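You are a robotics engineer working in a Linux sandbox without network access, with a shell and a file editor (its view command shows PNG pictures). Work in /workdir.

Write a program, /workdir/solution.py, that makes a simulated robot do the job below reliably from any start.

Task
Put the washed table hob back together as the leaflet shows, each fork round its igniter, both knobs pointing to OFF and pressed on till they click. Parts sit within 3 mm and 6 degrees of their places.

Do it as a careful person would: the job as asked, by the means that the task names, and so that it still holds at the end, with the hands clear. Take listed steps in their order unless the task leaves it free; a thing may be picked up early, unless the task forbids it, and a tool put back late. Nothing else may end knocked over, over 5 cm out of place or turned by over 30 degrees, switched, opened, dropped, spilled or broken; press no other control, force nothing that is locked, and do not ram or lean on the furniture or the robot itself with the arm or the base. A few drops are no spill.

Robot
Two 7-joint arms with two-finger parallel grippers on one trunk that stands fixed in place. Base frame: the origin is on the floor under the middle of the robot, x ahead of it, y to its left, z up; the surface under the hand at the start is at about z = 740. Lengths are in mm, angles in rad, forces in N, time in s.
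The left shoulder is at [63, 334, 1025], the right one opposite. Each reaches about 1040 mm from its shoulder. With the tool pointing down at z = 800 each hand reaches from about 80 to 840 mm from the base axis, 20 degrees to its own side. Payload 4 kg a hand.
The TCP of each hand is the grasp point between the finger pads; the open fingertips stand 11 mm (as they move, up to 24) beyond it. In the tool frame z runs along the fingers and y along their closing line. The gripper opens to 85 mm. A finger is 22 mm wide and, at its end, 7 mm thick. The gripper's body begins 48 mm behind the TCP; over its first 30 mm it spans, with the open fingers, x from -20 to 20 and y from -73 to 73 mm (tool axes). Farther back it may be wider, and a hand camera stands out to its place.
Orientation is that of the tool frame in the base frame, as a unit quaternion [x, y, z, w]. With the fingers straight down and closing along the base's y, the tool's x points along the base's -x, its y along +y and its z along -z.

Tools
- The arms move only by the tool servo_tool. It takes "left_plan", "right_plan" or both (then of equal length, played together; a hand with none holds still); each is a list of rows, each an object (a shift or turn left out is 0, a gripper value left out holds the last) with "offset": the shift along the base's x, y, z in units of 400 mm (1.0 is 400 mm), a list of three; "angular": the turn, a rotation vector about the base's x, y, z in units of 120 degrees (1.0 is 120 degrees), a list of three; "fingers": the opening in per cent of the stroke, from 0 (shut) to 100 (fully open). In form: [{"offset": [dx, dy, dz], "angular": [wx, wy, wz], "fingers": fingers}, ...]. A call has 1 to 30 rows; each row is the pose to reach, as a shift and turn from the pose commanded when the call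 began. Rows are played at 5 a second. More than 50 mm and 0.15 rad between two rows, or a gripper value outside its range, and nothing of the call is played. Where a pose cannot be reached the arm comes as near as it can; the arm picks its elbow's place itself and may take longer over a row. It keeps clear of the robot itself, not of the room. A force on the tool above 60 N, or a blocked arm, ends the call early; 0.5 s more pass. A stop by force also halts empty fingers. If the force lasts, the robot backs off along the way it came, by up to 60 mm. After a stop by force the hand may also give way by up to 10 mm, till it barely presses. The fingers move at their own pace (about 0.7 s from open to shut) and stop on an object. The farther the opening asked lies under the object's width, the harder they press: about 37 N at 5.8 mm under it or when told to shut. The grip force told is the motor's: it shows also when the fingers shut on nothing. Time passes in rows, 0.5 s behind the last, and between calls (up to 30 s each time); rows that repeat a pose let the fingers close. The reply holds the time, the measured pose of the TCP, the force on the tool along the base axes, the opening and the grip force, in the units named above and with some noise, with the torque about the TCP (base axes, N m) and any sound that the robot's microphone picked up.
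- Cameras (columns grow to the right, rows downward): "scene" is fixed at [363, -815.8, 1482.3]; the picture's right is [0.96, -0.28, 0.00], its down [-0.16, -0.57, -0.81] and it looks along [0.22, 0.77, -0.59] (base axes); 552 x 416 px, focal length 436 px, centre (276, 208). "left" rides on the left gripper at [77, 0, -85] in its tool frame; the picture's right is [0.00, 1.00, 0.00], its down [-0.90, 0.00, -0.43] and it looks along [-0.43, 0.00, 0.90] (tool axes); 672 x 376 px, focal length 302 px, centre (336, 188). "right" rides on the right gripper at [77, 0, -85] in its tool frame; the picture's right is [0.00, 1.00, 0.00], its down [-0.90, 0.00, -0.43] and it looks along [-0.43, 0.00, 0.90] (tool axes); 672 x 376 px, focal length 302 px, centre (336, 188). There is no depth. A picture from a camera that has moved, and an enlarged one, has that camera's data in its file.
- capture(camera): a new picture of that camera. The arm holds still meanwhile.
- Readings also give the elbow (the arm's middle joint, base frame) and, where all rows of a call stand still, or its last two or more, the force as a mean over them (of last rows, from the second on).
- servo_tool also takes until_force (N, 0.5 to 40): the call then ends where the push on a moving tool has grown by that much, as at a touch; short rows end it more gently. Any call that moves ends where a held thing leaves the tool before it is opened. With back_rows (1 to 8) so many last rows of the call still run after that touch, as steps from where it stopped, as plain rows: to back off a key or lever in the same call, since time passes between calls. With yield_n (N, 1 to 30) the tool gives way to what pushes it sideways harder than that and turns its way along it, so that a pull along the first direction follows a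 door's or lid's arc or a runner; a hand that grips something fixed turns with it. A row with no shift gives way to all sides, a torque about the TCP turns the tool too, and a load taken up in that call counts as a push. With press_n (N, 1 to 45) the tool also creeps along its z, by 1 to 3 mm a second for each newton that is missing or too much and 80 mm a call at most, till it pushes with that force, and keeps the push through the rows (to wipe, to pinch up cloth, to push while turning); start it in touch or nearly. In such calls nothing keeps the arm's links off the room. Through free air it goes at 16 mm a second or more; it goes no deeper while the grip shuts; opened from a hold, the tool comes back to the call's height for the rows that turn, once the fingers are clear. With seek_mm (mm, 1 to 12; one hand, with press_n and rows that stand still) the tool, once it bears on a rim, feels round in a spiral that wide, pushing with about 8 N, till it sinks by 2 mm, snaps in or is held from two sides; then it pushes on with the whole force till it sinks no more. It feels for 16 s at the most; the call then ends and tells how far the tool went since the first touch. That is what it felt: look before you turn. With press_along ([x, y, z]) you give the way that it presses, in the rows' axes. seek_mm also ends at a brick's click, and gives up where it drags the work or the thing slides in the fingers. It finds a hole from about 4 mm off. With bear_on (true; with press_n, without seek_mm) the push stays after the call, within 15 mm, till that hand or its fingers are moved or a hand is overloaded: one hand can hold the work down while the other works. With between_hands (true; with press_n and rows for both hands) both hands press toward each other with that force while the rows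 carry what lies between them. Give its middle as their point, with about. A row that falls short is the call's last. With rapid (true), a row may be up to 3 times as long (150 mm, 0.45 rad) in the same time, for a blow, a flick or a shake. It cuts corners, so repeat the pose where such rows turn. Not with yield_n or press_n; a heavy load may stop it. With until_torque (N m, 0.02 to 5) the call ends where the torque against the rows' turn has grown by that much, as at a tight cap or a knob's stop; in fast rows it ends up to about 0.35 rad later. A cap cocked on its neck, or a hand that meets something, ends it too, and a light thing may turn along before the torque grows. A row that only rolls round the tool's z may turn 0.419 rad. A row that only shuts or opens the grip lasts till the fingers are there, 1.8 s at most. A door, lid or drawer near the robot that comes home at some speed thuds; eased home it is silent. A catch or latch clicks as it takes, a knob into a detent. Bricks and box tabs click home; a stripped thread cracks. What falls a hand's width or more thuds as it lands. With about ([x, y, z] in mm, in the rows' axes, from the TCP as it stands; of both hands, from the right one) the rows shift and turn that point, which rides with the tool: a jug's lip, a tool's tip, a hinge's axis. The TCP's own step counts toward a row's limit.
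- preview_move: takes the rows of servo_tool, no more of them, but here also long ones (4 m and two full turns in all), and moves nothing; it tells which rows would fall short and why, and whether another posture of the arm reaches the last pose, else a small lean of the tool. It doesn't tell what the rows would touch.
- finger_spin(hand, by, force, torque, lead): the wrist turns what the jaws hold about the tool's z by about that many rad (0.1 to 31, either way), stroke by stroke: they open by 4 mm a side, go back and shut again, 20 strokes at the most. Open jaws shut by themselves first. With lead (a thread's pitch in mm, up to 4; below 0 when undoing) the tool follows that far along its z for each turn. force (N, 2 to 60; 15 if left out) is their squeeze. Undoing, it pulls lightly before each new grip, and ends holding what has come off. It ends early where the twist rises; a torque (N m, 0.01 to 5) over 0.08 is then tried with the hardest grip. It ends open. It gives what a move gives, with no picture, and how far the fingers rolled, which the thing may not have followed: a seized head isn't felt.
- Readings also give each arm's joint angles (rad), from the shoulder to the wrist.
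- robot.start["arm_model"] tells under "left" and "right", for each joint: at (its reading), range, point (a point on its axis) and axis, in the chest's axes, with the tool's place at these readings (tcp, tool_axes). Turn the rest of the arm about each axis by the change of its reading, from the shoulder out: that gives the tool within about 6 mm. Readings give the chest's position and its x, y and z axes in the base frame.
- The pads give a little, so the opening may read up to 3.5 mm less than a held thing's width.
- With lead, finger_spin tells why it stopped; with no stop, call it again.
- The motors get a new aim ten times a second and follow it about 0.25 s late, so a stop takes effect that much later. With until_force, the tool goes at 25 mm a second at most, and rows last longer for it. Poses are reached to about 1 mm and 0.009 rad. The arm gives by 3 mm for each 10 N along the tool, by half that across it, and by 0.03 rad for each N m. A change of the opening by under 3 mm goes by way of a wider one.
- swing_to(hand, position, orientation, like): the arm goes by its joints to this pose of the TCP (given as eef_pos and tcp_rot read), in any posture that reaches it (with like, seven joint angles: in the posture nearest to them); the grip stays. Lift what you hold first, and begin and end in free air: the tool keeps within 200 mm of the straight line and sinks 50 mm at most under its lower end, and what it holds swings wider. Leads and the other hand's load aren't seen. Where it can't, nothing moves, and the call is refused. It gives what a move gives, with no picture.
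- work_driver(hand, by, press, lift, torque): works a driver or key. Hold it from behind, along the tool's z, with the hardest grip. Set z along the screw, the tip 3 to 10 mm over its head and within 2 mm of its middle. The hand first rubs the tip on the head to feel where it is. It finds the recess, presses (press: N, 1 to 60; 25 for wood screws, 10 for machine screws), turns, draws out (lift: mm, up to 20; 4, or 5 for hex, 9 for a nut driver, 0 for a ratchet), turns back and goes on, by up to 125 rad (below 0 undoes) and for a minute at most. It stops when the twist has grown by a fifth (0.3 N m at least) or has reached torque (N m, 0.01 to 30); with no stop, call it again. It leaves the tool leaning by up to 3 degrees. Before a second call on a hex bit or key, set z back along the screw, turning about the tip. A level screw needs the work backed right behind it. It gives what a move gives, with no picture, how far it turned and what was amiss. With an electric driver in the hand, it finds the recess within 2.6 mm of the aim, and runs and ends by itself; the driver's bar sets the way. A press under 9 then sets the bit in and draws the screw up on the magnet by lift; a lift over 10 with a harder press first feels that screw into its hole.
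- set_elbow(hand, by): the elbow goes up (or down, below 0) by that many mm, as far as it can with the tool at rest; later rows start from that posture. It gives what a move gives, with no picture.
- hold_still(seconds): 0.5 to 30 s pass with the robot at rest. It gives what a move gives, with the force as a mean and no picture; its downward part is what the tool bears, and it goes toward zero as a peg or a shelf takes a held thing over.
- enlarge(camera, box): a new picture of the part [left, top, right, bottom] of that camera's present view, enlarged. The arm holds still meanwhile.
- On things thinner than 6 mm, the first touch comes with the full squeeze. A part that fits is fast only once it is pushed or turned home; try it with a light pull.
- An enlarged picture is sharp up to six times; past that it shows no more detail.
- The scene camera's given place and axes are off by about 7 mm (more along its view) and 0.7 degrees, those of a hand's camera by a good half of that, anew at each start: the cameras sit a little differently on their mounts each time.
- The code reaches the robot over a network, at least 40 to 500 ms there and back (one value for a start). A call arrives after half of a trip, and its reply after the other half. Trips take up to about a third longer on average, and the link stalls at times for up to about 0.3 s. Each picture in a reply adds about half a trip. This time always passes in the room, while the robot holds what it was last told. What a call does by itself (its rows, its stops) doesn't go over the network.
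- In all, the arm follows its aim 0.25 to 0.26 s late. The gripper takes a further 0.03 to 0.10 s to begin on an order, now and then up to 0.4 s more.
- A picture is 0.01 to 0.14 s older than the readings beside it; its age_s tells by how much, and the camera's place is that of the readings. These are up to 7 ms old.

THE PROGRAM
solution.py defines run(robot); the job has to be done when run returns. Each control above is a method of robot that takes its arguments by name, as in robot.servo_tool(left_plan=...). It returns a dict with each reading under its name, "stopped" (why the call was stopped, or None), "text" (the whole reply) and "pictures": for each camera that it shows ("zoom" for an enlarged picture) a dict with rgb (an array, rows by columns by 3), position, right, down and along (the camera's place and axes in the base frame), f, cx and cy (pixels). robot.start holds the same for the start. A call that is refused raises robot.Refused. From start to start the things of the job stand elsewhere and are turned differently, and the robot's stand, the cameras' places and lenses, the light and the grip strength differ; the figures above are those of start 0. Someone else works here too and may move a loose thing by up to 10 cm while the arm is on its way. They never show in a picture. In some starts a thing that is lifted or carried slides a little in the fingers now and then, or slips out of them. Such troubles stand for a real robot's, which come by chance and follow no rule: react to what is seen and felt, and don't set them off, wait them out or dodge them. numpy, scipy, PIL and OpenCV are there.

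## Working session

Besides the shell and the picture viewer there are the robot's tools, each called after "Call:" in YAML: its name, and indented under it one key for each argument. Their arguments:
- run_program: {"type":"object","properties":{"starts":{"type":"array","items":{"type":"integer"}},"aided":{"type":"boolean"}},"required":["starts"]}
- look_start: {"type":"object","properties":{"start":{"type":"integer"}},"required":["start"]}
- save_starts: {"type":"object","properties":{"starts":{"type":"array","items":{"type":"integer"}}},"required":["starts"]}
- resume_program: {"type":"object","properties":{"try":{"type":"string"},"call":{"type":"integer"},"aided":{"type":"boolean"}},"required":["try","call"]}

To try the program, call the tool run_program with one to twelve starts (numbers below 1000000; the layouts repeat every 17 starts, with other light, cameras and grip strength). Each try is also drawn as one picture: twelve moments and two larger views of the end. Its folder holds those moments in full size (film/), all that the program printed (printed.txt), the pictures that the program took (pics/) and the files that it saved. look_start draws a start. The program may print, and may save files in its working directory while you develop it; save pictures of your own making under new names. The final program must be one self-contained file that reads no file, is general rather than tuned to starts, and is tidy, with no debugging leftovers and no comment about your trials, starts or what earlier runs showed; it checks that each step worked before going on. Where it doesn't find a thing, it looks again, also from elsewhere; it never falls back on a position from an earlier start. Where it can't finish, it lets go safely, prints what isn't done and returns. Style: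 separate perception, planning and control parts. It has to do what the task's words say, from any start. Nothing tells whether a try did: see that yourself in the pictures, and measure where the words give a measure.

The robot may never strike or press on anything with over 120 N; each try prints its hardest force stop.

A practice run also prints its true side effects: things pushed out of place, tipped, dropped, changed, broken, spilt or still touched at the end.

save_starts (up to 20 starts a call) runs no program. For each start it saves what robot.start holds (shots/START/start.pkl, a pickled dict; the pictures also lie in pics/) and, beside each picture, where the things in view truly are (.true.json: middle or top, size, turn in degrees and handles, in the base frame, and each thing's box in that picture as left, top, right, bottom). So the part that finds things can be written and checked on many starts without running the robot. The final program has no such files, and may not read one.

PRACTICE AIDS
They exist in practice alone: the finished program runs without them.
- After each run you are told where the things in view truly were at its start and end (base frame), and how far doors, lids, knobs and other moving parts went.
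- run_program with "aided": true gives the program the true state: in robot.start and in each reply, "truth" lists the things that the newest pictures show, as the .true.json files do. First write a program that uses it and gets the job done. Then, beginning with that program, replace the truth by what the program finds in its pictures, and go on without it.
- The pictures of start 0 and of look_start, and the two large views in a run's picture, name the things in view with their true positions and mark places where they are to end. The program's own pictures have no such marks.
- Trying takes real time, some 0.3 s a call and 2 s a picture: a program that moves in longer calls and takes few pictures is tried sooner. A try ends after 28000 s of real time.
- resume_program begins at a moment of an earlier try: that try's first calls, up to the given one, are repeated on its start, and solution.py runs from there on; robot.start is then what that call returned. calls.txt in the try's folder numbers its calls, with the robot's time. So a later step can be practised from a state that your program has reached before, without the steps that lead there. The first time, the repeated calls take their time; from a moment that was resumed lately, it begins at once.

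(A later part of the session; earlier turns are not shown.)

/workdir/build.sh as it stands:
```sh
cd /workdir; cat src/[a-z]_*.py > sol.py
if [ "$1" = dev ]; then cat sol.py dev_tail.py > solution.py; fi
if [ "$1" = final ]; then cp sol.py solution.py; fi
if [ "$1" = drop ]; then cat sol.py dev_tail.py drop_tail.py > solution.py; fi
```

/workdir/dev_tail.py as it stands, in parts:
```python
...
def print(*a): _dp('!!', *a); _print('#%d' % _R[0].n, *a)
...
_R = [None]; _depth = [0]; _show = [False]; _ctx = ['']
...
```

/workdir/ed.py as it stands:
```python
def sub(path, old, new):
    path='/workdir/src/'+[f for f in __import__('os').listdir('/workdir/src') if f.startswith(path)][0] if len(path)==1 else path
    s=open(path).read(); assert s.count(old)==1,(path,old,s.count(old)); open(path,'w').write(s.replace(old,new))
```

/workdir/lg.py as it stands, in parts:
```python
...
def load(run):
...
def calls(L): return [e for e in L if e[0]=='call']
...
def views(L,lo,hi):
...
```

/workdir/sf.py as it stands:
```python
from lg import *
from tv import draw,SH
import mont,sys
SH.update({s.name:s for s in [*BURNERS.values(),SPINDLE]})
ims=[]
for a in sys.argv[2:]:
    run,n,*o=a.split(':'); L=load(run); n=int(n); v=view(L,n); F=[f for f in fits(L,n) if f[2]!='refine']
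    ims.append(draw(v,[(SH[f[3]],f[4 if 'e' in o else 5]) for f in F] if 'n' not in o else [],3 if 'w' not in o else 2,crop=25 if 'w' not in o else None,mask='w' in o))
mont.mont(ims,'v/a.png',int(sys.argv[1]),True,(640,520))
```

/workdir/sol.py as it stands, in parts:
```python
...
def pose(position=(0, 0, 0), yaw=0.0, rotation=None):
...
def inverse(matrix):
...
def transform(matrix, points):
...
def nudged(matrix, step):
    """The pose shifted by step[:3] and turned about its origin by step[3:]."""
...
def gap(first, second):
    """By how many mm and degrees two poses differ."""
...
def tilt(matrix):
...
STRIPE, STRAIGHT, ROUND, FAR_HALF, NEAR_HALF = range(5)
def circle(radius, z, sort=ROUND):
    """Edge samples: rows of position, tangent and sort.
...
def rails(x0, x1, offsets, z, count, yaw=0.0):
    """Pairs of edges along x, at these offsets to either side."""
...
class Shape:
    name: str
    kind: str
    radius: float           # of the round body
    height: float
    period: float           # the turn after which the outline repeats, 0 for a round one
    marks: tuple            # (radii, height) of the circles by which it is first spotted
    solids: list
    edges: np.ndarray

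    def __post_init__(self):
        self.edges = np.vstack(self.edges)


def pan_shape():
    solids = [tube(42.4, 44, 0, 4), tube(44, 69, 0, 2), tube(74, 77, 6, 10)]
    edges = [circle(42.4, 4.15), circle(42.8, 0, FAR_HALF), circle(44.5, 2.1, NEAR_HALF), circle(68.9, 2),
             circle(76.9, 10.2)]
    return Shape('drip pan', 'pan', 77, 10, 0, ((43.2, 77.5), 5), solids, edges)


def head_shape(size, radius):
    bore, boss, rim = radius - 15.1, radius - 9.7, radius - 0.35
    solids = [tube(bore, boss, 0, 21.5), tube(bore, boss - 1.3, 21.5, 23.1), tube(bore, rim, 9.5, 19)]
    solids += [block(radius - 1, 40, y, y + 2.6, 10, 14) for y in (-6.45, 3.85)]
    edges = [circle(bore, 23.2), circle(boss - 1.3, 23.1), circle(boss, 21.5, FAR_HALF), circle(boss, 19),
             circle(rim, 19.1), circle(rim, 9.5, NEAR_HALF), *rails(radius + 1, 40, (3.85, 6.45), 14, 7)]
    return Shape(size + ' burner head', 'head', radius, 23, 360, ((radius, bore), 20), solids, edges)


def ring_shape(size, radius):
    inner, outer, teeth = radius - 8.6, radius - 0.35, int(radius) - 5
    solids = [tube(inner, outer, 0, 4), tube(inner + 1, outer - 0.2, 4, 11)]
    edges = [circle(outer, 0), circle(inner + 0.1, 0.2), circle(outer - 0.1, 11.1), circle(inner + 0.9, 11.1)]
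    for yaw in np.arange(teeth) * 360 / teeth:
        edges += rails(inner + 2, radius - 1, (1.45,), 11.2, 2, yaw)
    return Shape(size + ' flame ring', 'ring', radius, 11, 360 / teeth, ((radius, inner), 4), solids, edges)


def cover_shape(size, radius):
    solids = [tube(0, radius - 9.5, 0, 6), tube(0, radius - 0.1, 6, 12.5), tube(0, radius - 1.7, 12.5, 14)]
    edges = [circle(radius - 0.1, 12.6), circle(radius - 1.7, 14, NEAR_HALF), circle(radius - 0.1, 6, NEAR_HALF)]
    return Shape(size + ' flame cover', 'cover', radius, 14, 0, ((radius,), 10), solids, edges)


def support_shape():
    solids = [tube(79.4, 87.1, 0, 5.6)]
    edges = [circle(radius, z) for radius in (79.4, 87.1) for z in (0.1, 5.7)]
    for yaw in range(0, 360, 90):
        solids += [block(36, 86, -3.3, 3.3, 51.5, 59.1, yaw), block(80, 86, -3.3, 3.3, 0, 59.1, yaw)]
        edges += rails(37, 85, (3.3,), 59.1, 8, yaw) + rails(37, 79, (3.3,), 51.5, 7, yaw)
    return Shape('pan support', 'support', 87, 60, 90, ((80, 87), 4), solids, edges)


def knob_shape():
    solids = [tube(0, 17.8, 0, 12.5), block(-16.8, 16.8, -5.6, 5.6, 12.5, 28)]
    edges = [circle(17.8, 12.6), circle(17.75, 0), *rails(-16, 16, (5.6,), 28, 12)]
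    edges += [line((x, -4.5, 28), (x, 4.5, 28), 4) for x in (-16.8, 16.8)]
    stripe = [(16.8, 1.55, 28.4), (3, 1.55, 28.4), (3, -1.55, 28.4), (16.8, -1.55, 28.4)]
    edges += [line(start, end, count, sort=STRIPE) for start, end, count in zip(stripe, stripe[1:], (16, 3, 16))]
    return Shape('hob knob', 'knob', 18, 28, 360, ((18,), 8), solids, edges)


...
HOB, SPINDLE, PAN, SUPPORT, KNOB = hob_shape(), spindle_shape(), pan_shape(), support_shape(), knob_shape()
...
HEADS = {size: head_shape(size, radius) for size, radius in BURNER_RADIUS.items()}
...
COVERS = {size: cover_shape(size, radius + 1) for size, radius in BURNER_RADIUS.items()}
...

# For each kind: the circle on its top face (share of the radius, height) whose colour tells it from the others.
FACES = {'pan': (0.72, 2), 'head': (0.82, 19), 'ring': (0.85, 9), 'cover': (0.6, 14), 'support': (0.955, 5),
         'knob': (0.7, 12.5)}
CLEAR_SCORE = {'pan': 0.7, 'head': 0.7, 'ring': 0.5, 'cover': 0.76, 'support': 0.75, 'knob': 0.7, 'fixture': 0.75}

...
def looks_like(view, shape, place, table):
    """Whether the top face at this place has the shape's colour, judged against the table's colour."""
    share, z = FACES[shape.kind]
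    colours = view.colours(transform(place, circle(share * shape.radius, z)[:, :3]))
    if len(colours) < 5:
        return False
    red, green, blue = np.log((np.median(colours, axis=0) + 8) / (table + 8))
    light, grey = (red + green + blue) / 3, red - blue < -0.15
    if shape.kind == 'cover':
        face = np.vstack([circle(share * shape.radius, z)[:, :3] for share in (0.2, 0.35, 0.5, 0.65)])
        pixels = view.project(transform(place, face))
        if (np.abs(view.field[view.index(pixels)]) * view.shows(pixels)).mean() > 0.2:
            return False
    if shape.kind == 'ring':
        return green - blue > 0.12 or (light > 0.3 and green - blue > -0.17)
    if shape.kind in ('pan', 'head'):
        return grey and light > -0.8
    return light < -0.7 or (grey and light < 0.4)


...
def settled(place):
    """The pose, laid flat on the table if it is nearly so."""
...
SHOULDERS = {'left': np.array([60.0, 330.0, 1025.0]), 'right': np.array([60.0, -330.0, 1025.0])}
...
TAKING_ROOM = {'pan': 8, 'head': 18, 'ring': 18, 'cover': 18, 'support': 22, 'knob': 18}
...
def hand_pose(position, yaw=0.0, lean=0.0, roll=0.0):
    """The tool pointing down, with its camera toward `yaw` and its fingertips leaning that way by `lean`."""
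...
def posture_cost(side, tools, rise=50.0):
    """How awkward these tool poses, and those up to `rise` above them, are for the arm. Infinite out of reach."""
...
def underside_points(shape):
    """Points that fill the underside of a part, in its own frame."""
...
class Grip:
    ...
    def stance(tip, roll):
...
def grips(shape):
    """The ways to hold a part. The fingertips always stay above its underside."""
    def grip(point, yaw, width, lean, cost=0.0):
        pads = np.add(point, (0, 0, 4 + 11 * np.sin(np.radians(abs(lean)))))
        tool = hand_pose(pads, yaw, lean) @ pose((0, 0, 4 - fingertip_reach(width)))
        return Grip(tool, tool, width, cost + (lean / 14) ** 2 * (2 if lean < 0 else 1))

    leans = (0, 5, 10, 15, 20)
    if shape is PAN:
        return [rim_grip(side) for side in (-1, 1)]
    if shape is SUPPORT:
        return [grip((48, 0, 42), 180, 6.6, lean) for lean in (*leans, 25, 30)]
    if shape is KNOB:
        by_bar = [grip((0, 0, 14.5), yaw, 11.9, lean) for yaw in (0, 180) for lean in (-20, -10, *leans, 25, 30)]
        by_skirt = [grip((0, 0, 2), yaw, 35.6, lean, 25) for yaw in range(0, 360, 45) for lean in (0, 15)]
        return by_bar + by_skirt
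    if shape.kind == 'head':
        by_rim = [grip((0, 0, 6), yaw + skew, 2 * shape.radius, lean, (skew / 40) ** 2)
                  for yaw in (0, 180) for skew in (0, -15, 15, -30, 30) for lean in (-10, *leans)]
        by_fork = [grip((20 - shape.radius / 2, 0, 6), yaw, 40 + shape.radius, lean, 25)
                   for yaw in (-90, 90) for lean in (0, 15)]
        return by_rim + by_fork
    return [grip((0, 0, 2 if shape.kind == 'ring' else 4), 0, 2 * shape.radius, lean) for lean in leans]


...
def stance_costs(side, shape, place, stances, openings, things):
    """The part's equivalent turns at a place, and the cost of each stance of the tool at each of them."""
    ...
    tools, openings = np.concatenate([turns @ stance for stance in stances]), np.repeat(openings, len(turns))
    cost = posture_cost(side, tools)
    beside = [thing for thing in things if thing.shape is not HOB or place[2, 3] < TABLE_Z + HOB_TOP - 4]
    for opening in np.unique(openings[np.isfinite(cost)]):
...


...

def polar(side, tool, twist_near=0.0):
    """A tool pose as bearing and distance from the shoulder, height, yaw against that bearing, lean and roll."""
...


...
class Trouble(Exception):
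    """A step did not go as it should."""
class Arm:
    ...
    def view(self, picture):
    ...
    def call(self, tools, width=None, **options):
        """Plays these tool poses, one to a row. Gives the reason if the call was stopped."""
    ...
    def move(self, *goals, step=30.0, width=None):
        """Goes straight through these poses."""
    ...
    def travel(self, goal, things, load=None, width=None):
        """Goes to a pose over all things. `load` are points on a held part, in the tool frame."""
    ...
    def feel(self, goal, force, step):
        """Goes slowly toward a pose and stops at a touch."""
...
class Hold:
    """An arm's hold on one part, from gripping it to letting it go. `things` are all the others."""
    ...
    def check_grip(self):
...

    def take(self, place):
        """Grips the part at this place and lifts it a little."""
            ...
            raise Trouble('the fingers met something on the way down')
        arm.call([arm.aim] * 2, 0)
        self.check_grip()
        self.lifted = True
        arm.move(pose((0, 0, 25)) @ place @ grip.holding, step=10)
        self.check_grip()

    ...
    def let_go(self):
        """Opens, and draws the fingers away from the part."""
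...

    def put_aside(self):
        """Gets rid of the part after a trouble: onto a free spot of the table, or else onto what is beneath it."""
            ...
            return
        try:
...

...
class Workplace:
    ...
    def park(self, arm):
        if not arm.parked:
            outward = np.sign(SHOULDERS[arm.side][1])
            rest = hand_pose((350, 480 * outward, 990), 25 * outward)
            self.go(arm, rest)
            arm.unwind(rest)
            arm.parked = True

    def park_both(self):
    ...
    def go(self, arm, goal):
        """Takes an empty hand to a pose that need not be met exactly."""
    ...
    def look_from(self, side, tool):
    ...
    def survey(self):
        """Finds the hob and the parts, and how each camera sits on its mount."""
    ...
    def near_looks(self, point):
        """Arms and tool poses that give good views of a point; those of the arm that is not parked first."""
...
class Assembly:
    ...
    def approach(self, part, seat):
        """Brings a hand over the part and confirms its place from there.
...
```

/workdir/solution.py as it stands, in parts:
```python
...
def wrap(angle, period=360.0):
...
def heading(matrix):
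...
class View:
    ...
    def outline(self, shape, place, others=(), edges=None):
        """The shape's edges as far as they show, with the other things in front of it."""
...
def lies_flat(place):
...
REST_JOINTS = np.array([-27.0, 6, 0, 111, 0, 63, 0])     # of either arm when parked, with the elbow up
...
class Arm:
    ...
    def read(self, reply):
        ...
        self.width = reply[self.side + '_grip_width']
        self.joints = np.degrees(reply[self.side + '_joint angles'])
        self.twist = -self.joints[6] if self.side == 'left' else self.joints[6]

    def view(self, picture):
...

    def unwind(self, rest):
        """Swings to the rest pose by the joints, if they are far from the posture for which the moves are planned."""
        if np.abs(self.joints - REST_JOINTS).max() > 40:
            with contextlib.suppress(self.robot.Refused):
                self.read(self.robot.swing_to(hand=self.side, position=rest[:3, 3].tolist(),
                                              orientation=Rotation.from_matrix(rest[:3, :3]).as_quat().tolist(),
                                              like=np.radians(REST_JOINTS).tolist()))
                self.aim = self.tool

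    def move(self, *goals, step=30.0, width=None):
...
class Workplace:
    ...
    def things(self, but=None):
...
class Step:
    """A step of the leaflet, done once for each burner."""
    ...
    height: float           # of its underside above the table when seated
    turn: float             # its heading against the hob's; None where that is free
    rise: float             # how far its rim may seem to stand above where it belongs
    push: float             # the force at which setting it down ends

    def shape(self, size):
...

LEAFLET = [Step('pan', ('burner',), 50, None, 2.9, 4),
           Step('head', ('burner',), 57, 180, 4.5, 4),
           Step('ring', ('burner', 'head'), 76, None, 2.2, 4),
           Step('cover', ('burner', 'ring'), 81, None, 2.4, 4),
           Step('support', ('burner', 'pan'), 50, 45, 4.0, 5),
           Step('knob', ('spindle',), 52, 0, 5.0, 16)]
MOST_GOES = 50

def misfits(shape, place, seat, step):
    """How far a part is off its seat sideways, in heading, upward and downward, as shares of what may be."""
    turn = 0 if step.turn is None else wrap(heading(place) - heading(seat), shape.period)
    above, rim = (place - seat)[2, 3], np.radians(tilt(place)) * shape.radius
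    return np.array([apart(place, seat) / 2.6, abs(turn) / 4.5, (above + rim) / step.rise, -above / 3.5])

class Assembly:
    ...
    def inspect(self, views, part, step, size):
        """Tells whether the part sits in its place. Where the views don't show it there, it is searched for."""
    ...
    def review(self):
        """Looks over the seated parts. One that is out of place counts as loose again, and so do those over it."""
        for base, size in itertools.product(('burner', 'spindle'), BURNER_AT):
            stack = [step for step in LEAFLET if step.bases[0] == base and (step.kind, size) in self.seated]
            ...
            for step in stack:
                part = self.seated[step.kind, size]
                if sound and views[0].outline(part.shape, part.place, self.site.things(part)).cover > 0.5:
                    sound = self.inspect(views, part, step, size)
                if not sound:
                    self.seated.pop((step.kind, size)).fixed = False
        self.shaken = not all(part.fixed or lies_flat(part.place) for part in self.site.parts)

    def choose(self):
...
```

```bash
cd /workdir && python3 t24.py 027_start42 82 110 l | cut -c1-200; python3 - <<'E'
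from lg import *
L=load('027_start42')
for e in calls(L):
    if e[1] in (83,84): print(e[1],e[2],{k:v for k,v in e[4].items() if k not in('truth','pictures')})
E
grep -A4 "#85 inspect    locate" runs/027_start47/dev.txt | cut -c1-170;  grep -A3 -E "#22[48] inspect    locate   drip" runs/027_start48/dev.txt | cut -c1-170
```

```text
82 l 2 [357.9  50.8 769.4] [-0.7  0.1  0.2 -0.  -0.1  0.2] [0.1, 0.3, 0.3] 
83 l 4 [358.3  50.6 794.1] [-0.3 -0.1 -0.1 -0.2 -0.1  0.2] [-1.3, 0.0, -0.7] 
84 l 16 [546.5  58.6 853. ] [-184.1  -67.7   -8.2    0.4    0.1   26.6] [0.6, 3.1, -1.0] stopped in row 10 (left hand): the held thing left the tool; the commanded pose is now the
85 l 2 [543.7  54.8 852.8] [-2.8 -3.8 -0.2 -0.2  0.1 -0.3] [0.2, 0.3, -0.3] 
86 l 5 [543.5  55.4 908.7] [-3.1 -3.1  0.7 -0.2  0.1 -0.3] [0.0, -0.1, -1.2] 
87 l 14 [346.  473.8 990.4] [-4.  -6.2  0.4 -0.2 -0.2 -0.2] [0.0, -0.7, 0.2] 
88 l 13 [517.7  72.8 971.2] [-2.1 -3.2  0.7  0.1  0.  -0.5] [-0.8, 0.9, -0.3] 
90 l 9 [699.5 320.1 971.2] [-3.7 -4.4  0.7 -0.1  0.3 -0.6] [-0.9, 0.3, 0.4] 
92 l 4 [625.7 320.1 954.7] [-3.  -5.1 -1.   0.1  0.3 -0.2] [-0.2, -0.8, -0.2] 
94 l 7 [727.5 128.1 970. ] [-1.5 -3.4 -0.5  0.  -0.2 -0.3] [0.1, 0.5, 0.2] 
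96 l 4 [655.3 151.  956. ] [-2.2 -1.7  0.3  0.3  0.1 -0.3] [-0.1, 0.5, -0.2] 
98 l 11 [457.9  14.4 829.3] [-4.  -4.4 -0.9 -0.1  0.  -0.5] [-0.1, -0.1, -0.4] 
100 l 4 [458.1  15.4 792.3] [-3.7 -3.7  0.  -0.3 -0.1 -0.3] [-0.1, -0.9, 0.4] 
101 l 9 [458.4  15.2 768.6] [-3.4 -3.9 -0.6 -0.3 -0.1 -0.4] [-0.4, -0.5, 0.9] 
102 l 2 [458.4  15.  768.9] [-3.4 -4.1 -0.3 -0.3 -0.1 -0.4] [0.9, -0.3, -0.3] 
103 l 4 [458.6  15.5 794.1] [-3.2 -3.6 -0.1 -0.2 -0.1 -0.5] [-0.5, 1.0, -1.1] 
104 l 13 [727.3 116.  860.8] [-3.2 -2.2 -0.4 -0.4 -0.1 -0.1] [-0.2, -0.3, 0.0] 
106 l 3 [750.3 117.6 840.6] [-3.  -3.2 -0.5 -0.3  0.2 -0.5] [0.6, 1.2, -0.7] 
107 l 11 [750.9 118.3 834.7] [-2.4 -2.5 12.3 -0.4  0.1 -0.4] [1.0, 0.7, 1.1] stopped in row 6 (left hand): the force on the tool changed by as much as was asked; the c
109 l 2 [749.9 118.1 839.6] [-1.  -0.2 -0.1  0.   0.1 -0.1] [-0.9, -0.1, -0.6] 
110 l 3 [750.7 119.5 839. ] [-0.2 -1.  -0.   0.1 -0.1 -0.2] [-0.2, 0.1, 0.3] 
83 servo_tool {'stopped': None, 'clock': 168.7, 'left_eef_pos': [358.3, 50.6, 794.1], 'left_tcp_rot': [0.919, 0.385, 0.081, -0.032], 'left_force': [-1.3, 0.0, -0.7], 'left_torque': [-0.02, 0.02, -0.01], 'left_grip_width': 45.6, 'left_gripper_force': 31.5, 'left_joint angles': [1.145, 0.641, 0.375, 1.977, -0.087, 0.567, -1.557], 'left_elbow': [170.0, 101.9, 1363.2], 'right_eef_pos': [350.0, -479.5, 991.7], 'right_tcp_rot': [0.976, -0.216, -0.001, -0.002], 'right_force': [0.6, 0.1, -0.6], 'right_torque': [0.0, -0.01, 0.02], 'right_grip_width': 85.3, 'right_gripper_force': 0.1, 'right_joint angles': [-0.663, 0.119, -0.201, 1.92, 0.023, 1.108, 0.016], 'right_elbow': [94.6, -363.5, 1441.8], "left joints allow a turn about the tool's z of": [5.76, -2.443], 'chest position': [-0.1, 0.0, 1024.9], 'chest axes': [[1.0, 0.0, 0.0], [0.0, 1.0,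 0.0], [0.0, 0.0, 1.0]]}
84 servo_tool {'stopped': 'stopped in row 10 (left hand): the held thing left the tool; the commanded pose is now the measured one', 'clock': 171.2, 'left_eef_pos': [546.5, 58.6, 853.0], 'left_tcp_rot': [0.983, 0.16, 0.085, -0.017], 'left_force': [0.6, 3.1, -1.0], 'left_torque': [-0.28, 0.1, 0.0], 'left_grip_width': 0.1, 'left_gripper_force': 25.5, 'left_joint angles': [0.712, 0.707, 0.215, 1.513, -0.002, 0.827, -0.876], 'left_elbow': [270.4, 154.5, 1341.4], 'right_eef_pos': [350.1, -479.2, 991.7], 'right_tcp_rot': [0.976, -0.216, -0.002, -0.002], 'right_force': [-0.1, 0.5, 0.5], 'right_torque': [-0.02, -0.05, 0.0], 'right_grip_width': 85.3, 'right_gripper_force': 0.0, 'right_joint angles': [-0.663, 0.12, -0.201, 1.92, 0.023, 1.108, 0.016], 'right_elbow': [95.3, -366.7, 1446.6], "left joints allow a turn about the tool's z of": [4.712, -2.967], 'chest position': [0.0, 0.3, 1024.9], 'chest axes': [[1.0, 0.0001, 0.0], [-0.0001, 1.0, -0.0003], [0.0, 0.0003, 1.0]], 'stopped in row 10 (left hand)': 'the held thing left the tool; the commanded pose is now the measured one'}
   #85 inspect    locate   large burner head q1.05 c0.98 d[0.3 -0.0 0.0] r[0.0 0.0 -4.8] (726.2 153.2 797.0 h-178.4 t0.0)
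   #85 inspect    refine   large burner head q1.05 c0.98 d[-0.1 -0.0 0.0] r[-0.1 0.2 0.0] (726.1 153.2 797.0 h-178.4 t0.2)
      misfit inspect [ 0.26  1.    0.   -0.  ]
      misfit inspect [ 0.24  0.99  0.03 -0.  ]
   => inspect large burner head True
```

```bash
cd /workdir && python3 tr.py 027_start47 79 85 'large burner head' | cut -c1-200; python3 sf.py 2 027_start47:85:e 027_start47:85
```

```text
79 cap l [695.5 150.2 859.4] yaw 6 w 58.2 F [-1.1, -0.7, -1.7] [(array([697.5, 150.6, 832. ]), -84.0, 1, 856.0)] {}  
80 ser l [723.3 153.2 840.5] yaw 6 w 58.2 F [0.0, -0.4, -1.4] [(array([725.5, 153.6, 814. ]), -84.0, 1, 837.0)] {}  
81 ser l [724.7 152.5 823.5] yaw 6 w 58.2 F [-0.8, -0.4, -0.1] [(array([726.5, 152.6, 797. ]), -84.0, 0, 820.0)] {'until_force': 4} R 11 (left hand): the force on the tool changed by as muc 
82 cap l [724.7 152.5 823.5] yaw 6 w 58.2 F [-0.8, -0.4, -0.1] [(array([726.5, 152.6, 797. ]), -84.0, 0, 820.0)] {}  
83 ser l [724.7 152.5 823.5] yaw 6 w 70.1 F [0.0, 0.2, 0.0] [(array([726.5, 152.6, 797. ]), -84.0, 0, 820.0)] {}  
84 ser l [724.3 152.2 879.4] yaw 6 w 70.1 F [-0.3, 0.2, -0.4] [(array([726.5, 152.6, 797. ]), -84.0, 0, 820.0)] {}  
85 cap l [724.3 152.2 879.4] yaw 6 w 70.1 F [-0.3, 0.2, -0.4] [(array([726.5, 152.6, 797. ]), -84.0, 0, 820.0)] {}  
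```

View /workdir/v/a.png

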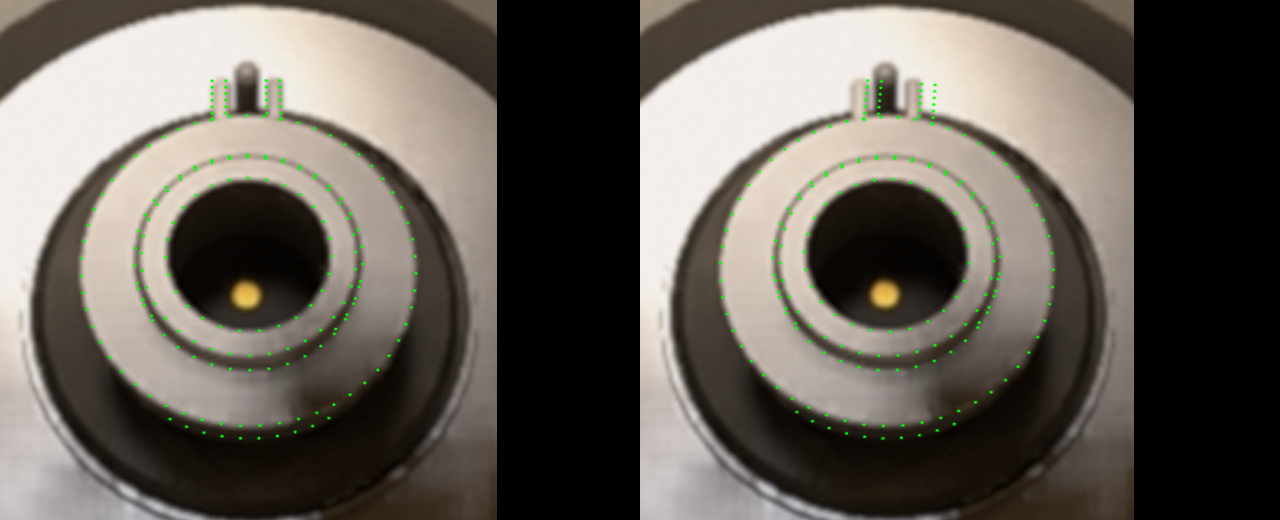

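```bash
cd /workdir && cat > e1.py <<'E'
from ed import sub
sub('e','''    def unwind(self, rest):
        """Swings to the rest pose by the joints, if they are far from the posture for which the moves are planned."""
        if np.abs(self.joints - REST_JOINTS).max() > 40:
            with contextlib.suppress(self.robot.Refused):
                self.read(self.robot.swing_to(hand=self.side, position=rest[:3, 3].tolist(),
                                              orientation=Rotation.from_matrix(rest[:3, :3]).as_quat().tolist(),
                                              like=np.radians(REST_JOINTS).tolist()))
                self.aim = self.tool
''','''    def unwind(self, rest):
        """Swings to the rest pose in the posture for which the moves are planned. That also sets the aim anew."""
        with contextlib.suppress(self.robot.Refused):
            self.read(self.robot.swing_to(hand=self.side, position=rest[:3, 3].tolist(),
                                          orientation=Rotation.from_matrix(rest[:3, :3]).as_quat().tolist(),
                                          like=np.radians(REST_JOINTS).tolist()))
            self.aim = self.tool
''')
sub('e','''        self.joints = np.degrees(reply[self.side + '_joint angles'])
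        self.twist = -self.joints[6] if self.side == 'left' else self.joints[6]
''','''        self.twist = np.degrees(reply[self.side + '_joint angles'][6]) * (-1 if self.side == 'left' else 1)
''')
sub('f','''    turn: float             # its heading against the hob's; None where that is free
''','''    turn: float             # its heading against the hob's; None where that is free
    play: float             # how far it may seem turned from that heading
''')
sub('f','''LEAFLET = [Step('pan', ('burner',), 50, None, 2.9, 4),
           Step('head', ('burner',), 57, 180, 4.5, 4),
           Step('ring', ('burner', 'head'), 76, None, 2.2, 4),
           Step('cover', ('burner', 'ring'), 81, None, 2.4, 4),
           Step('support', ('burner', 'pan'), 50, 45, 4.0, 5),
           Step('knob', ('spindle',), 52, 0, 5.0, 16)]
''','''LEAFLET = [Step('pan', ('burner',), 50, None, None, 2.9, 4),
           Step('head', ('burner',), 57, 180, 8.0, 4.5, 4),     # a fork beside the igniter is 14 degrees off
           Step('ring', ('burner', 'head'), 76, None, None, 2.2, 4),
           Step('cover', ('burner', 'ring'), 81, None, None, 2.4, 4),
           Step('support', ('burner', 'pan'), 50, 45, 4.5, 4.0, 5),
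           Step('knob', ('spindle',), 52, 0, 5.0, 5.0, 16)]
''')
sub('f','''    turn = 0 if step.turn is None else wrap(heading(place) - heading(seat), shape.period)
''','''    turn = 0 if step.turn is None else wrap(heading(place) - heading(seat), shape.period) / step.play
''')
sub('f','abs(turn) / 4.5,','abs(turn),')
sub('f','''        """Looks over the seated parts. One that is out of place counts as loose again, and so do those over it."""
''','''        """Looks over the topmost parts. One that is out of place counts as loose again, and so do those after it."""
        count = len(self.seated)
''')
sub('f','''                part = self.seated[step.kind, size]
                if sound and views[0].outline(part.shape, part.place, self.site.things(part)).cover > 0.5:
                    sound = self.inspect(views, part, step, size)
''','''                if sound and not any(step.kind in other.bases for other in stack):
                    sound = self.inspect(views, self.seated[step.kind, size], step, size)
''')
sub('f','''        self.shaken = not all(part.fixed or lies_flat(part.place) for part in self.site.parts)
''','''        self.shaken = len(self.seated) < count
''')
E
python3 e1.py && sh build.sh dev && python3 - <<'E'
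from lg import *
L=load('027_start42')
for e in calls(L):
    if e[2]=='swing_to': print(e[1],e[3])
print(L[0][1].keys())
E
sed -n 1,40p runs/025_start17/solution.py | head -5; tail -25 runs/025_start17/solution.py
```

```text
47 {'hand': 'left', 'position': [350.0, 480.0, 990.0], 'orientation': [0.9762960071199334, 0.21643961393810288, 0.0, 0.0], 'like': [-0.47123889803846897, 0.10471975511965978, 0.0, 1.9373154697137058, 0.0, 1.0995574287564276, 0.0]}
dict_keys(['stopped', 'text', 'clock', 'left_eef_pos', 'left_tcp_rot', 'left_force', 'left_torque', 'left_grip_width', 'left_gripper_force', 'left_joint angles', 'left_elbow', 'right_eef_pos', 'right_tcp_rot', 'right_force', 'right_torque', 'right_grip_width', 'right_gripper_force', 'right_joint angles', 'right_elbow', 'chest position', 'chest axes', 'truth', 'arm_model'])
"""Puts the washed table hob back together in the order of its leaflet.

Lengths are in mm and angles in degrees. A pose is a 4x4 matrix in the base frame.
"""
import itertools
    for arm in assembly.site.arms.values():
        assembly.site.park(arm)
    undone = [part.shape.name for part in assembly.site.parts if not part.fixed]
    print('Not done: ' + ', '.join(undone) if undone else 'The hob is put together.')

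def run(robot):
    arm = Arm.__new__(Arm); arm.robot, arm.side, arm.clicked = robot, 'left', False
    r = robot.hold_still(seconds=0.5); arm.read(r); arm.aim = arm.tool
    listen = arm.listen
    def show(reply):
        print({k: v for k, v in reply.items() if k not in ('text', 'truth', 'pictures') and not k.startswith(('left', 'right'))}); print(reply['text'][:420].replace('\n', ' | '), '...', reply['text'][-250:].replace('\n', ' | ')); return reply
    arm.listen = show
    goal = hand_pose((715, 160, 869), -30, 0, 36)
    arm.call(air_path('left', arm.aim, arm.twist, goal, hand_points(5), [], 830, 36) + [goal]); print('gap', gap(arm.tool, goal))
    arm.listen = listen
    arm.call([pose((-20, 30, 0)) @ goal, pose((-40, 60, 0)) @ goal, pose((-60, 90, 0)) @ goal, pose((-60, 90, 0)) @ goal]); print('gap', motion(arm.aim, arm.tool).round(1))
    arm.aim = arm.tool
    rest = hand_pose((350, 480, 990), 25)
    arm.travel(rest, []); 
    for like in ([-27, 6, 0, 111, 0, 63, 0],):
        t0 = r['clock']
        try:
            r = robot.swing_to(hand='left', position=rest[:3, 3].tolist(), orientation=Rotation.from_matrix(rest[:3, :3]).as_quat().tolist(), like=np.radians(like).tolist())
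            arm.read(r); print(np.degrees(r['left_joint angles']).round(), r['clock'], motion(rest, arm.tool).round(1)); show(r)
        except robot.Refused as e: print('refused', e)
```

```bash
cd /workdir && rm -rf src_noflip && cp -r src src_noflip && cat > e1.py <<'E'
from ed import sub
sub('b','''    marks: tuple            # (radii, height) of the circles by which it is first spotted
    solids: list
    edges: np.ndarray

    def __post_init__(self):
        self.edges = np.vstack(self.edges)
''','''    marks: tuple            # (radii, height) of the circles by which it is first spotted
    solids: list
    edges: np.ndarray
    face: tuple = None      # (radius, height) of a circle on its top, whose colour tells it from other kinds
    reverse: 'Shape' = None     # the same part the other way up, if it is small enough to fall that way
    overturned: bool = False

    def __post_init__(self):
        self.edges = np.vstack(self.edges)

    def with_underside(self, marks, edges, face):
        """Adds what the part looks like upside down, turned about its x axis."""
        solids = [(kind, frame, (*size[:-2], self.height - size[-1], self.height - size[-2]))
                  for kind, frame, size in self.solids]
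        self.reverse = replace(self, name='overturned ' + self.name, marks=marks, solids=solids, edges=edges, face=face,
                               reverse=self, overturned=True)
        return self
''')
sub('b',"((43.2, 77.5), 5), solids, edges)","((43.2, 77.5), 5), solids, edges, (55, 2))")
sub('b','''    return Shape(size + ' burner head', 'head', radius, 23, 360, ((radius, bore), 20), solids, edges)
''','''    shape = Shape(size + ' burner head', 'head', radius, 23, 360, ((radius, bore), 20), solids, edges, (0.82 * radius, 19))
    edges = [circle(bore, 23), circle(boss, 23), circle(rim, 13.5), circle(rim, 4, NEAR_HALF),
             *rails(radius + 1, 40, (3.85, 6.45), 13, 7)]
    return shape.with_underside(((radius, bore), 17), edges, (0.82 * radius, 13.5))
''')
sub('b','''    return Shape(size + ' flame ring', 'ring', radius, 11, 360 / teeth, ((radius, inner), 4), solids, edges)
''','''    shape = Shape(size + ' flame ring', 'ring', radius, 11, 360 / teeth, ((radius, inner), 4), solids, edges, (0.85 * radius, 9))
    edges = [circle(outer, 11), circle(inner, 11), circle(outer, 7, NEAR_HALF), circle(inner, 7, FAR_HALF)]
    shape.with_underside(((radius, inner), 11), edges, (0.85 * radius, 11)).reverse.period = 0
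    return shape
''')
sub('b','''    return Shape(size + ' flame cover', 'cover', radius, 14, 0, ((radius,), 10), solids, edges)
''','''    shape = Shape(size + ' flame cover', 'cover', radius, 14, 0, ((radius,), 10), solids, edges, (0.6 * radius, 14))
    edges = [circle(radius - 0.1, 8), circle(radius - 9.5, 14), circle(radius - 9.5, 8, NEAR_HALF)]
    return shape.with_underside(((radius,), 8), edges, (radius - 14, 14))
''')
sub('b',"((80, 87), 4), solids, edges)","((80, 87), 4), solids, edges, (83, 5))")
sub('b','''    return Shape('hob knob', 'knob', 18, 28, 360, ((18,), 8), solids, edges)
''','''    shape = Shape('hob knob', 'knob', 18, 28, 360, ((18,), 8), solids, edges, (12.6, 12.5))
    edges = [circle(17.8, 28), circle(17.8, 15.5), circle(3.3, 28)]
    shape.with_underside(((18,), 26), edges, (12, 28)).reverse.period = 0
    return shape
''')
sub('c','''# For each kind: the circle on its top face (share of the radius, height) whose colour tells it from the others.
FACES = {'pan': (0.72, 2), 'head': (0.82, 19), 'ring': (0.85, 9), 'cover': (0.6, 14), 'support': (0.955, 5),
         'knob': (0.7, 12.5)}
''','')
sub('c','''    share, z = FACES[shape.kind]
    colours = view.colours(transform(place, circle(share * shape.radius, z)[:, :3]))
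''','''    radius, z = shape.face
    colours = view.colours(transform(place, circle(radius, z)[:, :3]))
''')
sub('c','circle(share * shape.radius, z)[:, :3] for share in (0.2, 0.35, 0.5, 0.65)','circle(share * radius, z)[:, :3] for share in (0.33, 0.58, 0.83, 1.08)')
sub('d','''    if shape is KNOB:
        by_bar''','''    if shape is KNOB.reverse:
        return [grip((0, 0, 8), 0, 35.6, lean) for lean in (0, 25, 50)]
    if shape is KNOB:
        by_bar''')
sub('d','(0, -15, 15, -30, 30)','range(-45, 46, 15)')
sub('d','''    cost = posture_cost(side, tools)
    beside''','''    askew = tools[:, 2, 1] - np.repeat([stance[2, 1] for stance in stances], len(turns))
    cost = posture_cost(side, tools) + (askew / 0.15) ** 2
    beside''')
sub('d','''def polar(side''','''def rest_pose(side):
    outward = np.sign(SHOULDERS[side][1])
    return hand_pose((350, 480 * outward, 990), 25 * outward)


def offering_pose(side):
    """Where a hand holds out a part sideways, for the other hand to take."""
    outward = np.sign(SHOULDERS[side][1])
    return hand_pose((420, 0, 930), 15 * outward, 0, -90 * outward)


def taking_over(shape, place, tool):
    """The grip on a part, and the pose for it, that is opposite to a hand at `tool` with the fingers crosswise."""
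    crosswise = hand_pose(place[:3, 3], np.degrees(np.arctan2(-tool[1, 2], -tool[0, 2])), 90)
    choices = [(grip, place @ pose(yaw=yaw) @ grip.holding)
               for grip in grips(shape) for yaw in np.arange(0, 360, shape.period or 5)]
    return min(choices, key=lambda choice: gap(choice[1], crosswise)[1] + 180 - tilt(choice[0].holding))


def polar(side''')
sub('e','''    def unwind(self, rest):
        """Swings to the rest pose in the posture for which the moves are planned. That also sets the aim anew."""
        with contextlib.suppress(self.robot.Refused):
            self.read(self.robot.swing_to(hand=self.side, position=rest[:3, 3].tolist(),
                                          orientation=Rotation.from_matrix(rest[:3, :3]).as_quat().tolist(),
                                          like=np.radians(REST_JOINTS).tolist()))
            self.aim = self.tool
''','''    def swing(self, goal):
        """Goes to a pose by the joints, in the posture for which the moves are planned. That also sets the aim anew."""
        self.parked = False
        try:
            self.read(self.robot.swing_to(hand=self.side, position=goal[:3, 3].tolist(),
                                          orientation=Rotation.from_matrix(goal[:3, :3]).as_quat().tolist(),
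                                          like=np.radians(REST_JOINTS).tolist()))
        except self.robot.Refused as refusal:
            raise Trouble(f'a swing was refused ({refusal})')
        self.aim = self.tool
''')
sub('f','''            outward = np.sign(SHOULDERS[arm.side][1])
            rest = hand_pose((350, 480 * outward, 990), 25 * outward)
            self.go(arm, rest)
            arm.unwind(rest)
''','''            self.go(arm, rest_pose(arm.side))
            with contextlib.suppress(Trouble):
                arm.swing(rest_pose(arm.side))
''')
sub('e','''    def put_aside(self):''','''    def turn_over(self, taker):
        """Passes the part to the other arm, which takes it from beneath. From then on this is that arm's hold."""
        giver, reverse = self.arm, self.shape.reverse
        giver.travel(rest_pose(giver.side), self.things, transform(self.held, underside_points(self.shape)))
        try:
            giver.swing(offering_pose(giver.side))
            self.check_grip()
            place = self.place @ nudged(np.eye(4), np.array([0, 0, reverse.height, 180, 0, 0]))
            grip, goal = taking_over(reverse, place, giver.tool)
            taker.swing(goal @ pose((0, 0, -70)))
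            taker.move(goal @ pose((0, 0, -35)), width=grip.width + TAKING_ROOM[reverse.kind])
            taker.feel(goal, 4, 3)
            taking = Hold(taker, reverse, grip, self.things)
            taking.close()
            vars(self).update(vars(taking))
        finally:
            empty = taker if self.arm is giver else giver
            empty.call([empty.aim] * 2, 85)
            empty.move(empty.aim @ pose((0, 0, -60)))
            for arm in (empty, self.arm):
                arm.swing(rest_pose(arm.side))

    def put_aside(self):''')
sub('e','''        arm.call([arm.aim] * 2, 0)
        self.check_grip()
        self.lifted = True
        arm.move''','''        self.close()
        arm.move''')
sub('e','''    def take(self, place):''','''    def close(self):
        self.arm.call([self.arm.aim] * 2, 0)
        self.check_grip()
        self.lifted = True

    def take(self, place):''')
E
python3 e1.py && sh build.sh && cat > flip_tail.py <<'E'

def _flip(job, part):
    site = job.site
    transfer, last = job.approach(part, None)
    hold = Hold(site.arms[transfer.side], part.shape, transfer.grip, site.things(part))
    hold.take(transfer.start)
    other = site.arms['left' if transfer.side == 'right' else 'right']
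    t0 = _R[0].t
    try: hold.turn_over(other)
    except Trouble as e: print('turn_over', e)
    print(part.shape.name, transfer.side, 'grip w%.1f' % transfer.grip.width, '->', hold.arm.side, 'w%.1f' % hold.arm.width, '%.0fs' % (_R[0].t - t0))
    hold.arm.look()
    hold.put_aside(); part.shape = hold.shape; part.place = settled(hold.place); hold.let_go()
    hold.arm.look()
    for look in site.near_looks(part.place[:3, 3])[:2]: site.look_from(*look)
def _run(robot):
    job = Assembly(robot); job.site.survey()
    for part in job.site.parts[2:8] + job.site.parts[10:11]:
        _flip(job, part)
    job.site.park_both()
E
cat sol.py dev_tail.py flip_tail.py > solution.py; python3 - <<'E'
from sol import *
np.set_printoptions(suppress=True,precision=2)
for s in SHOULDERS:
    o=offering_pose(s); print(s,o[:3,:3].T)
    for shape in (COVERS['large'],HEADS['small'],KNOB.reverse):
        for g in grips(shape)[::7]+grips(shape)[-1:]:
            place=o@inverse(g.holding)@nudged(np.eye(4),np.array([0,0,shape.height,180,0,0]))
            grip,goal=taking_over(shape.reverse,place,o); print('  ',shape.name,g.width,round(180-tilt(g.holding)),grip.width,round(180-tilt(grip.holding)),goal[:3,3],goal[:3,2],goal[:3,0])
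E
```

```text
left [[ 0.97  0.26  0.  ]
 [ 0.   -0.    1.  ]
 [ 0.26 -0.97 -0.  ]]
   large flame cover 60.0 0 60.0 0 [428.15 -30.43 930.  ] [-0.26  0.97  0.  ] [0. 0. 1.]
   large flame cover 60.0 20 60.0 0 [422.03 -34.68 930.  ] [0.09 1.   0.  ] [ 0. -0.  1.]
   small burner head 46.0 10 46.0 0 [431.53 -31.96 930.  ] [-0.42  0.91  0.  ] [ 0. -0.  1.]
   small burner head 46.0 0 46.0 0 [428.33 -31.1  930.  ] [-0.26  0.97  0.  ] [-0.25 -0.07  0.97]
   small burner head 46.0 5 63.0 0 [434.7  -27.28 927.8 ] [-0.17  0.98  0.  ] [0.25 0.04 0.97]
   small burner head 46.0 10 63.0 0 [434.14 -29.05 930.  ] [-0.09  1.    0.  ] [ 0. -0.  1.]
   small burner head 46.0 15 63.0 0 [432.77 -30.77 932.2 ] [0. 1. 0.] [-0.26 -0.    0.97]
   small burner head 46.0 20 46.0 0 [422.95 -35.29 930.  ] [0.09 1.   0.  ] [ 0.26 -0.02  0.97]
   small burner head 46.0 10 46.0 0 [431.53 -31.96 930.  ] [-0.42  0.91  0.  ] [ 0. -0.  1.]
   small burner head 46.0 0 46.0 0 [428.33 -31.1  930.  ] [-0.26  0.97  0.  ] [-0.25 -0.07  0.97]
   small burner head 46.0 5 63.0 0 [418.53 -30.13 932.2 ] [-0.17  0.98  0.  ] [0.25 0.04 0.97]
   small burner head 46.0 10 63.0 0 [417.21 -30.53 930.  ] [-0.09  1.    0.  ] [-0. -0.  1.]
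   small burner head 46.0 15 63.0 0 [416.34 -30.77 927.8 ] [0. 1. 0.] [-0.26 -0.    0.97]
   small burner head 46.0 20 46.0 0 [422.95 -35.29 930.  ] [0.09 1.   0.  ] [ 0.26 -0.02  0.97]
   small burner head 63.0 0 46.0 0 [427.38 -27.55 938.5 ] [-0.26  0.97  0.  ] [-0. -0.  1.]
   small burner head 63.0 15 46.0 0 [423.6 -30.9 921.5] [0. 1. 0.] [ 0. -0.  1.]
   overturned hob knob 35.6 0 35.6 0 [427.24 -27.02 930.  ] [-0.26  0.97  0.  ] [0. 0. 1.]
   overturned hob knob 35.6 50 35.6 0 [414.93 -32.6  930.  ] [ 0.57  0.82 -0.  ] [ 0. -0.  1.]
right [[ 0.97 -0.26  0.  ]
 [-0.   -0.   -1.  ]
 [ 0.26  0.97 -0.  ]]
   large flame cover 60.0 0 60.0 0 [428.15  30.43 930.  ] [-0.26 -0.97  0.  ] [-0.  0.  1.]
   large flame cover 60.0 20 60.0 0 [422.03  34.68 930.  ] [ 0.09 -1.    0.  ] [-0.  0.  1.]
   small burner head 46.0 10 46.0 0 [431.53  31.96 930.  ] [-0.42 -0.91  0.  ] [-0.  0.  1.]
   small burner head 46.0 0 46.0 0 [428.33  31.1  930.  ] [-0.26 -0.97  0.  ] [ 0.25 -0.07  0.97]
   small burner head 46.0 5 63.0 0 [434.7   27.28 932.2 ] [-0.17 -0.98  0.  ] [-0.25  0.04  0.97]
   small burner head 46.0 10 63.0 0 [434.14  29.05 930.  ] [-0.09 -1.    0.  ] [0. 0. 1.]
   small burner head 46.0 15 63.0 0 [432.77  30.77 927.8 ] [ 0. -1.  0.] [0.26 0.   0.97]
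   small burner head 46.0 20 46.0 0 [422.95  35.29 930.  ] [ 0.09 -1.    0.  ] [-0.26 -0.02  0.97]
   small burner head 46.0 10 46.0 0 [431.53  31.96 930.  ] [-0.42 -0.91  0.  ] [-0.  0.  1.]
   small burner head 46.0 0 46.0 0 [428.33  31.1  930.  ] [-0.26 -0.97  0.  ] [ 0.25 -0.07  0.97]
   small burner head 46.0 5 63.0 0 [418.53  30.13 927.8 ] [-0.17 -0.98  0.  ] [-0.25  0.04  0.97]
   small burner head 46.0 10 63.0 0 [417.21  30.53 930.  ] [-0.09 -1.    0.  ] [-0.  0.  1.]
   small burner head 46.0 15 63.0 0 [416.34  30.77 932.2 ] [ 0. -1.  0.] [0.26 0.   0.97]
   small burner head 46.0 20 46.0 0 [422.95  35.29 930.  ] [ 0.09 -1.    0.  ] [-0.26 -0.02  0.97]
   small burner head 63.0 0 46.0 0 [427.38  27.55 921.5 ] [-0.26 -0.97  0.  ] [0. 0. 1.]
   small burner head 63.0 15 46.0 0 [423.6  30.9 938.5] [ 0. -1.  0.] [-0.  0.  1.]
   overturned hob knob 35.6 0 35.6 0 [427.24  27.02 930.  ] [-0.26 -0.97  0.  ] [-0.  0.  1.]
   overturned hob knob 35.6 50 35.6 0 [414.93  32.6  930.  ] [ 0.57 -0.82  0.  ] [-0.  0.  1.]
```

Call:
run_program:
  starts: [37,39]
  aided: true

```text
start 37: the program ran to its end; ended at 522 s after 225 calls; force stops 0; side effects: none; picture: runs/028_start37/film.png
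truly, at the start (base frame, mm): table hob middle [702.0, 163.0, 780.0], turned -88.0 degrees; drip pan middle [498.0, 605.0, 745.0], turned 104.0 degrees; large burner head middle [420.0, 450.0, 751.0], turned 118.0 degrees; large flame ring middle [347.0, 245.0, 745.0], turned 158.0 degrees; large flame cover middle [443.0, 103.0, 747.0], turned 110.0 degrees; pan support middle [776.0, 566.0, 770.0], turned -22.0 degrees; drip pan middle [496.0, -313.0, 745.0], turned 102.0 degrees; small burner head middle [391.0, -44.0, 751.0], turned 62.0 degrees; small flame ring middle [513.0, 9.0, 745.0], turned 62.0 degrees; small flame cover middle [489.0, 303.0, 747.0], turned 101.0 degrees; pan support middle [858.0, -200.0, 770.0], turned -172.0 degrees; hob knob middle [605.0, 408.0, 754.0], turned 85.0 degrees; hob knob middle [484.0, -96.0, 754.0], turned -135.0 degrees
truly, at the end (base frame, mm): 
#47 turn_over a swing was refused (it found no way there; nothing moved)
#47 large burner head left grip w58.0 -> left w57.9 9s
#77 small burner head left grip w46.0 -> right w63.1 42s
#107 large flame ring left grip w58.0 -> right w57.7 41s
#137 small flame ring left grip w46.0 -> right w45.1 44s
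#167 large flame cover left grip w60.0 -> right w59.8 50s
#188 turn_over stopped in row 12 (left hand): the held thing left the tool; the commanded pose is now the measured one
#188 small flame cover left grip w48.0 -> left w0.0 3s
#207 turn_over a swing was refused (it found no way there; nothing moved)
#207 hob knob left grip w11.9 -> left w12.0 9s
#223 robot 522s real 573s

start 39: the program ran to its end; ended at 236 s after 90 calls; force stops 0; side effects: hob head small is still touched; picture: runs/028_start39/film.png
truly, at the start (base frame, mm): table hob middle [663.0, 118.0, 780.0], turned -87.0 degrees; drip pan middle [479.0, 490.0, 745.0], turned -180.0 degrees; large burner head middle [361.0, 277.0, 751.0], turned -81.0 degrees; large flame ring middle [452.0, 290.0, 745.0], turned -75.0 degrees; large flame cover middle [428.0, 151.0, 747.0], turned -119.0 degrees; pan support middle [699.0, 534.0, 770.0], turned -42.0 degrees; drip pan middle [405.0, -320.0, 745.0], turned 51.0 degrees; small burner head middle [428.0, 18.0, 751.0], turned -37.0 degrees; small flame ring middle [732.0, -159.0, 745.0], turned -52.0 degrees; small flame cover middle [450.0, -141.0, 747.0], turned -76.0 degrees; pan support middle [763.0, -323.0, 770.0], turned -83.0 degrees; hob knob middle [330.0, 200.0, 754.0], turned 6.0 degrees; hob knob middle [341.0, 96.0, 754.0], turned -111.0 degrees
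truly, at the end (base frame, mm): table hob middle [663.0, 118.0, 780.0], turned -87.0 degrees; drip pan middle [479.0, 490.0, 745.0], turned -180.0 degrees; large flame ring middle [452.0, 290.0, 745.0], turned -75.0 degrees; large flame cover middle [428.0, 151.0, 747.0], turned -119.0 degrees; pan support middle [699.0, 534.0, 770.0], turned -42.0 degrees; drip pan middle [405.0, -320.0, 745.0], turned 51.0 degrees; small burner head middle [417.0, 15.0, 913.0], turned -113.0 degrees; small flame ring middle [732.0, -159.0, 745.0], turned -52.0 degrees; small flame cover middle [450.0, -141.0, 747.0], turned -76.0 degrees; pan support middle [763.0, -323.0, 770.0], turned -83.0 degrees; hob knob middle [330.0, 200.0, 754.0], turned 6.0 degrees; hob knob middle [341.0, 96.0, 754.0], turned -111.0 degrees
#38    search drip pan (479.3 489.9 740.0 h-0.0 t0.0)
#42    search pan support (699.2 534.0 740.0 h3.5 t0.0)
#53 turn_over a swing was refused (it found no way there; nothing moved)
#53 large burner head left grip w58.0 -> left w58.1 11s
#84 turn_over a swing was refused (it found no way there; nothing moved)
#84 small burner head right grip w46.0 -> left w62.7 42s
#87 overturned small burner head: stopped in row 7 (left hand): the arm was blocked (upper arm on something outside); the commanded pose is now the measured one
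#88 Traceback (most recent call last):
  File "solution.py", line 1683, in run
    try: _run(_R[0])
         ~~~~^^^^^^^
  File "solution.py", line 1706, in _run
    _flip(job, part)
    ~~~~~^^^^^^^^^^^
  File "solution.py", line 1700, in _flip
    hold.put_aside(); part.shape = hold.shape; part.place = settled(hold.place); hold.let_go()
    ~~~~~~~~~~~~~~^^
  File "solution.py", line 1242, in put_aside
    self.arm.feel(pose((0, 0, TABLE_Z - 5 - self.place[2, 3])) @ self.arm.aim, 4, 3)
    ~~~~~~~~~~~~~^^^^^^^^^^^^^^^^^^^^^^^^^^^^^^^^^^^^^^^^^^^^^^^^^^^^^^^^^^^^^^^^^^^
  File "solution.py", line 1117, in feel
    raise Trouble(stopped)
<run_path>.Trouble: stopped in row 5 (left hand): the arm was blocked (upper arm on something outside); the commanded pose is now the measured one

#88 robot 235s real 267s
```

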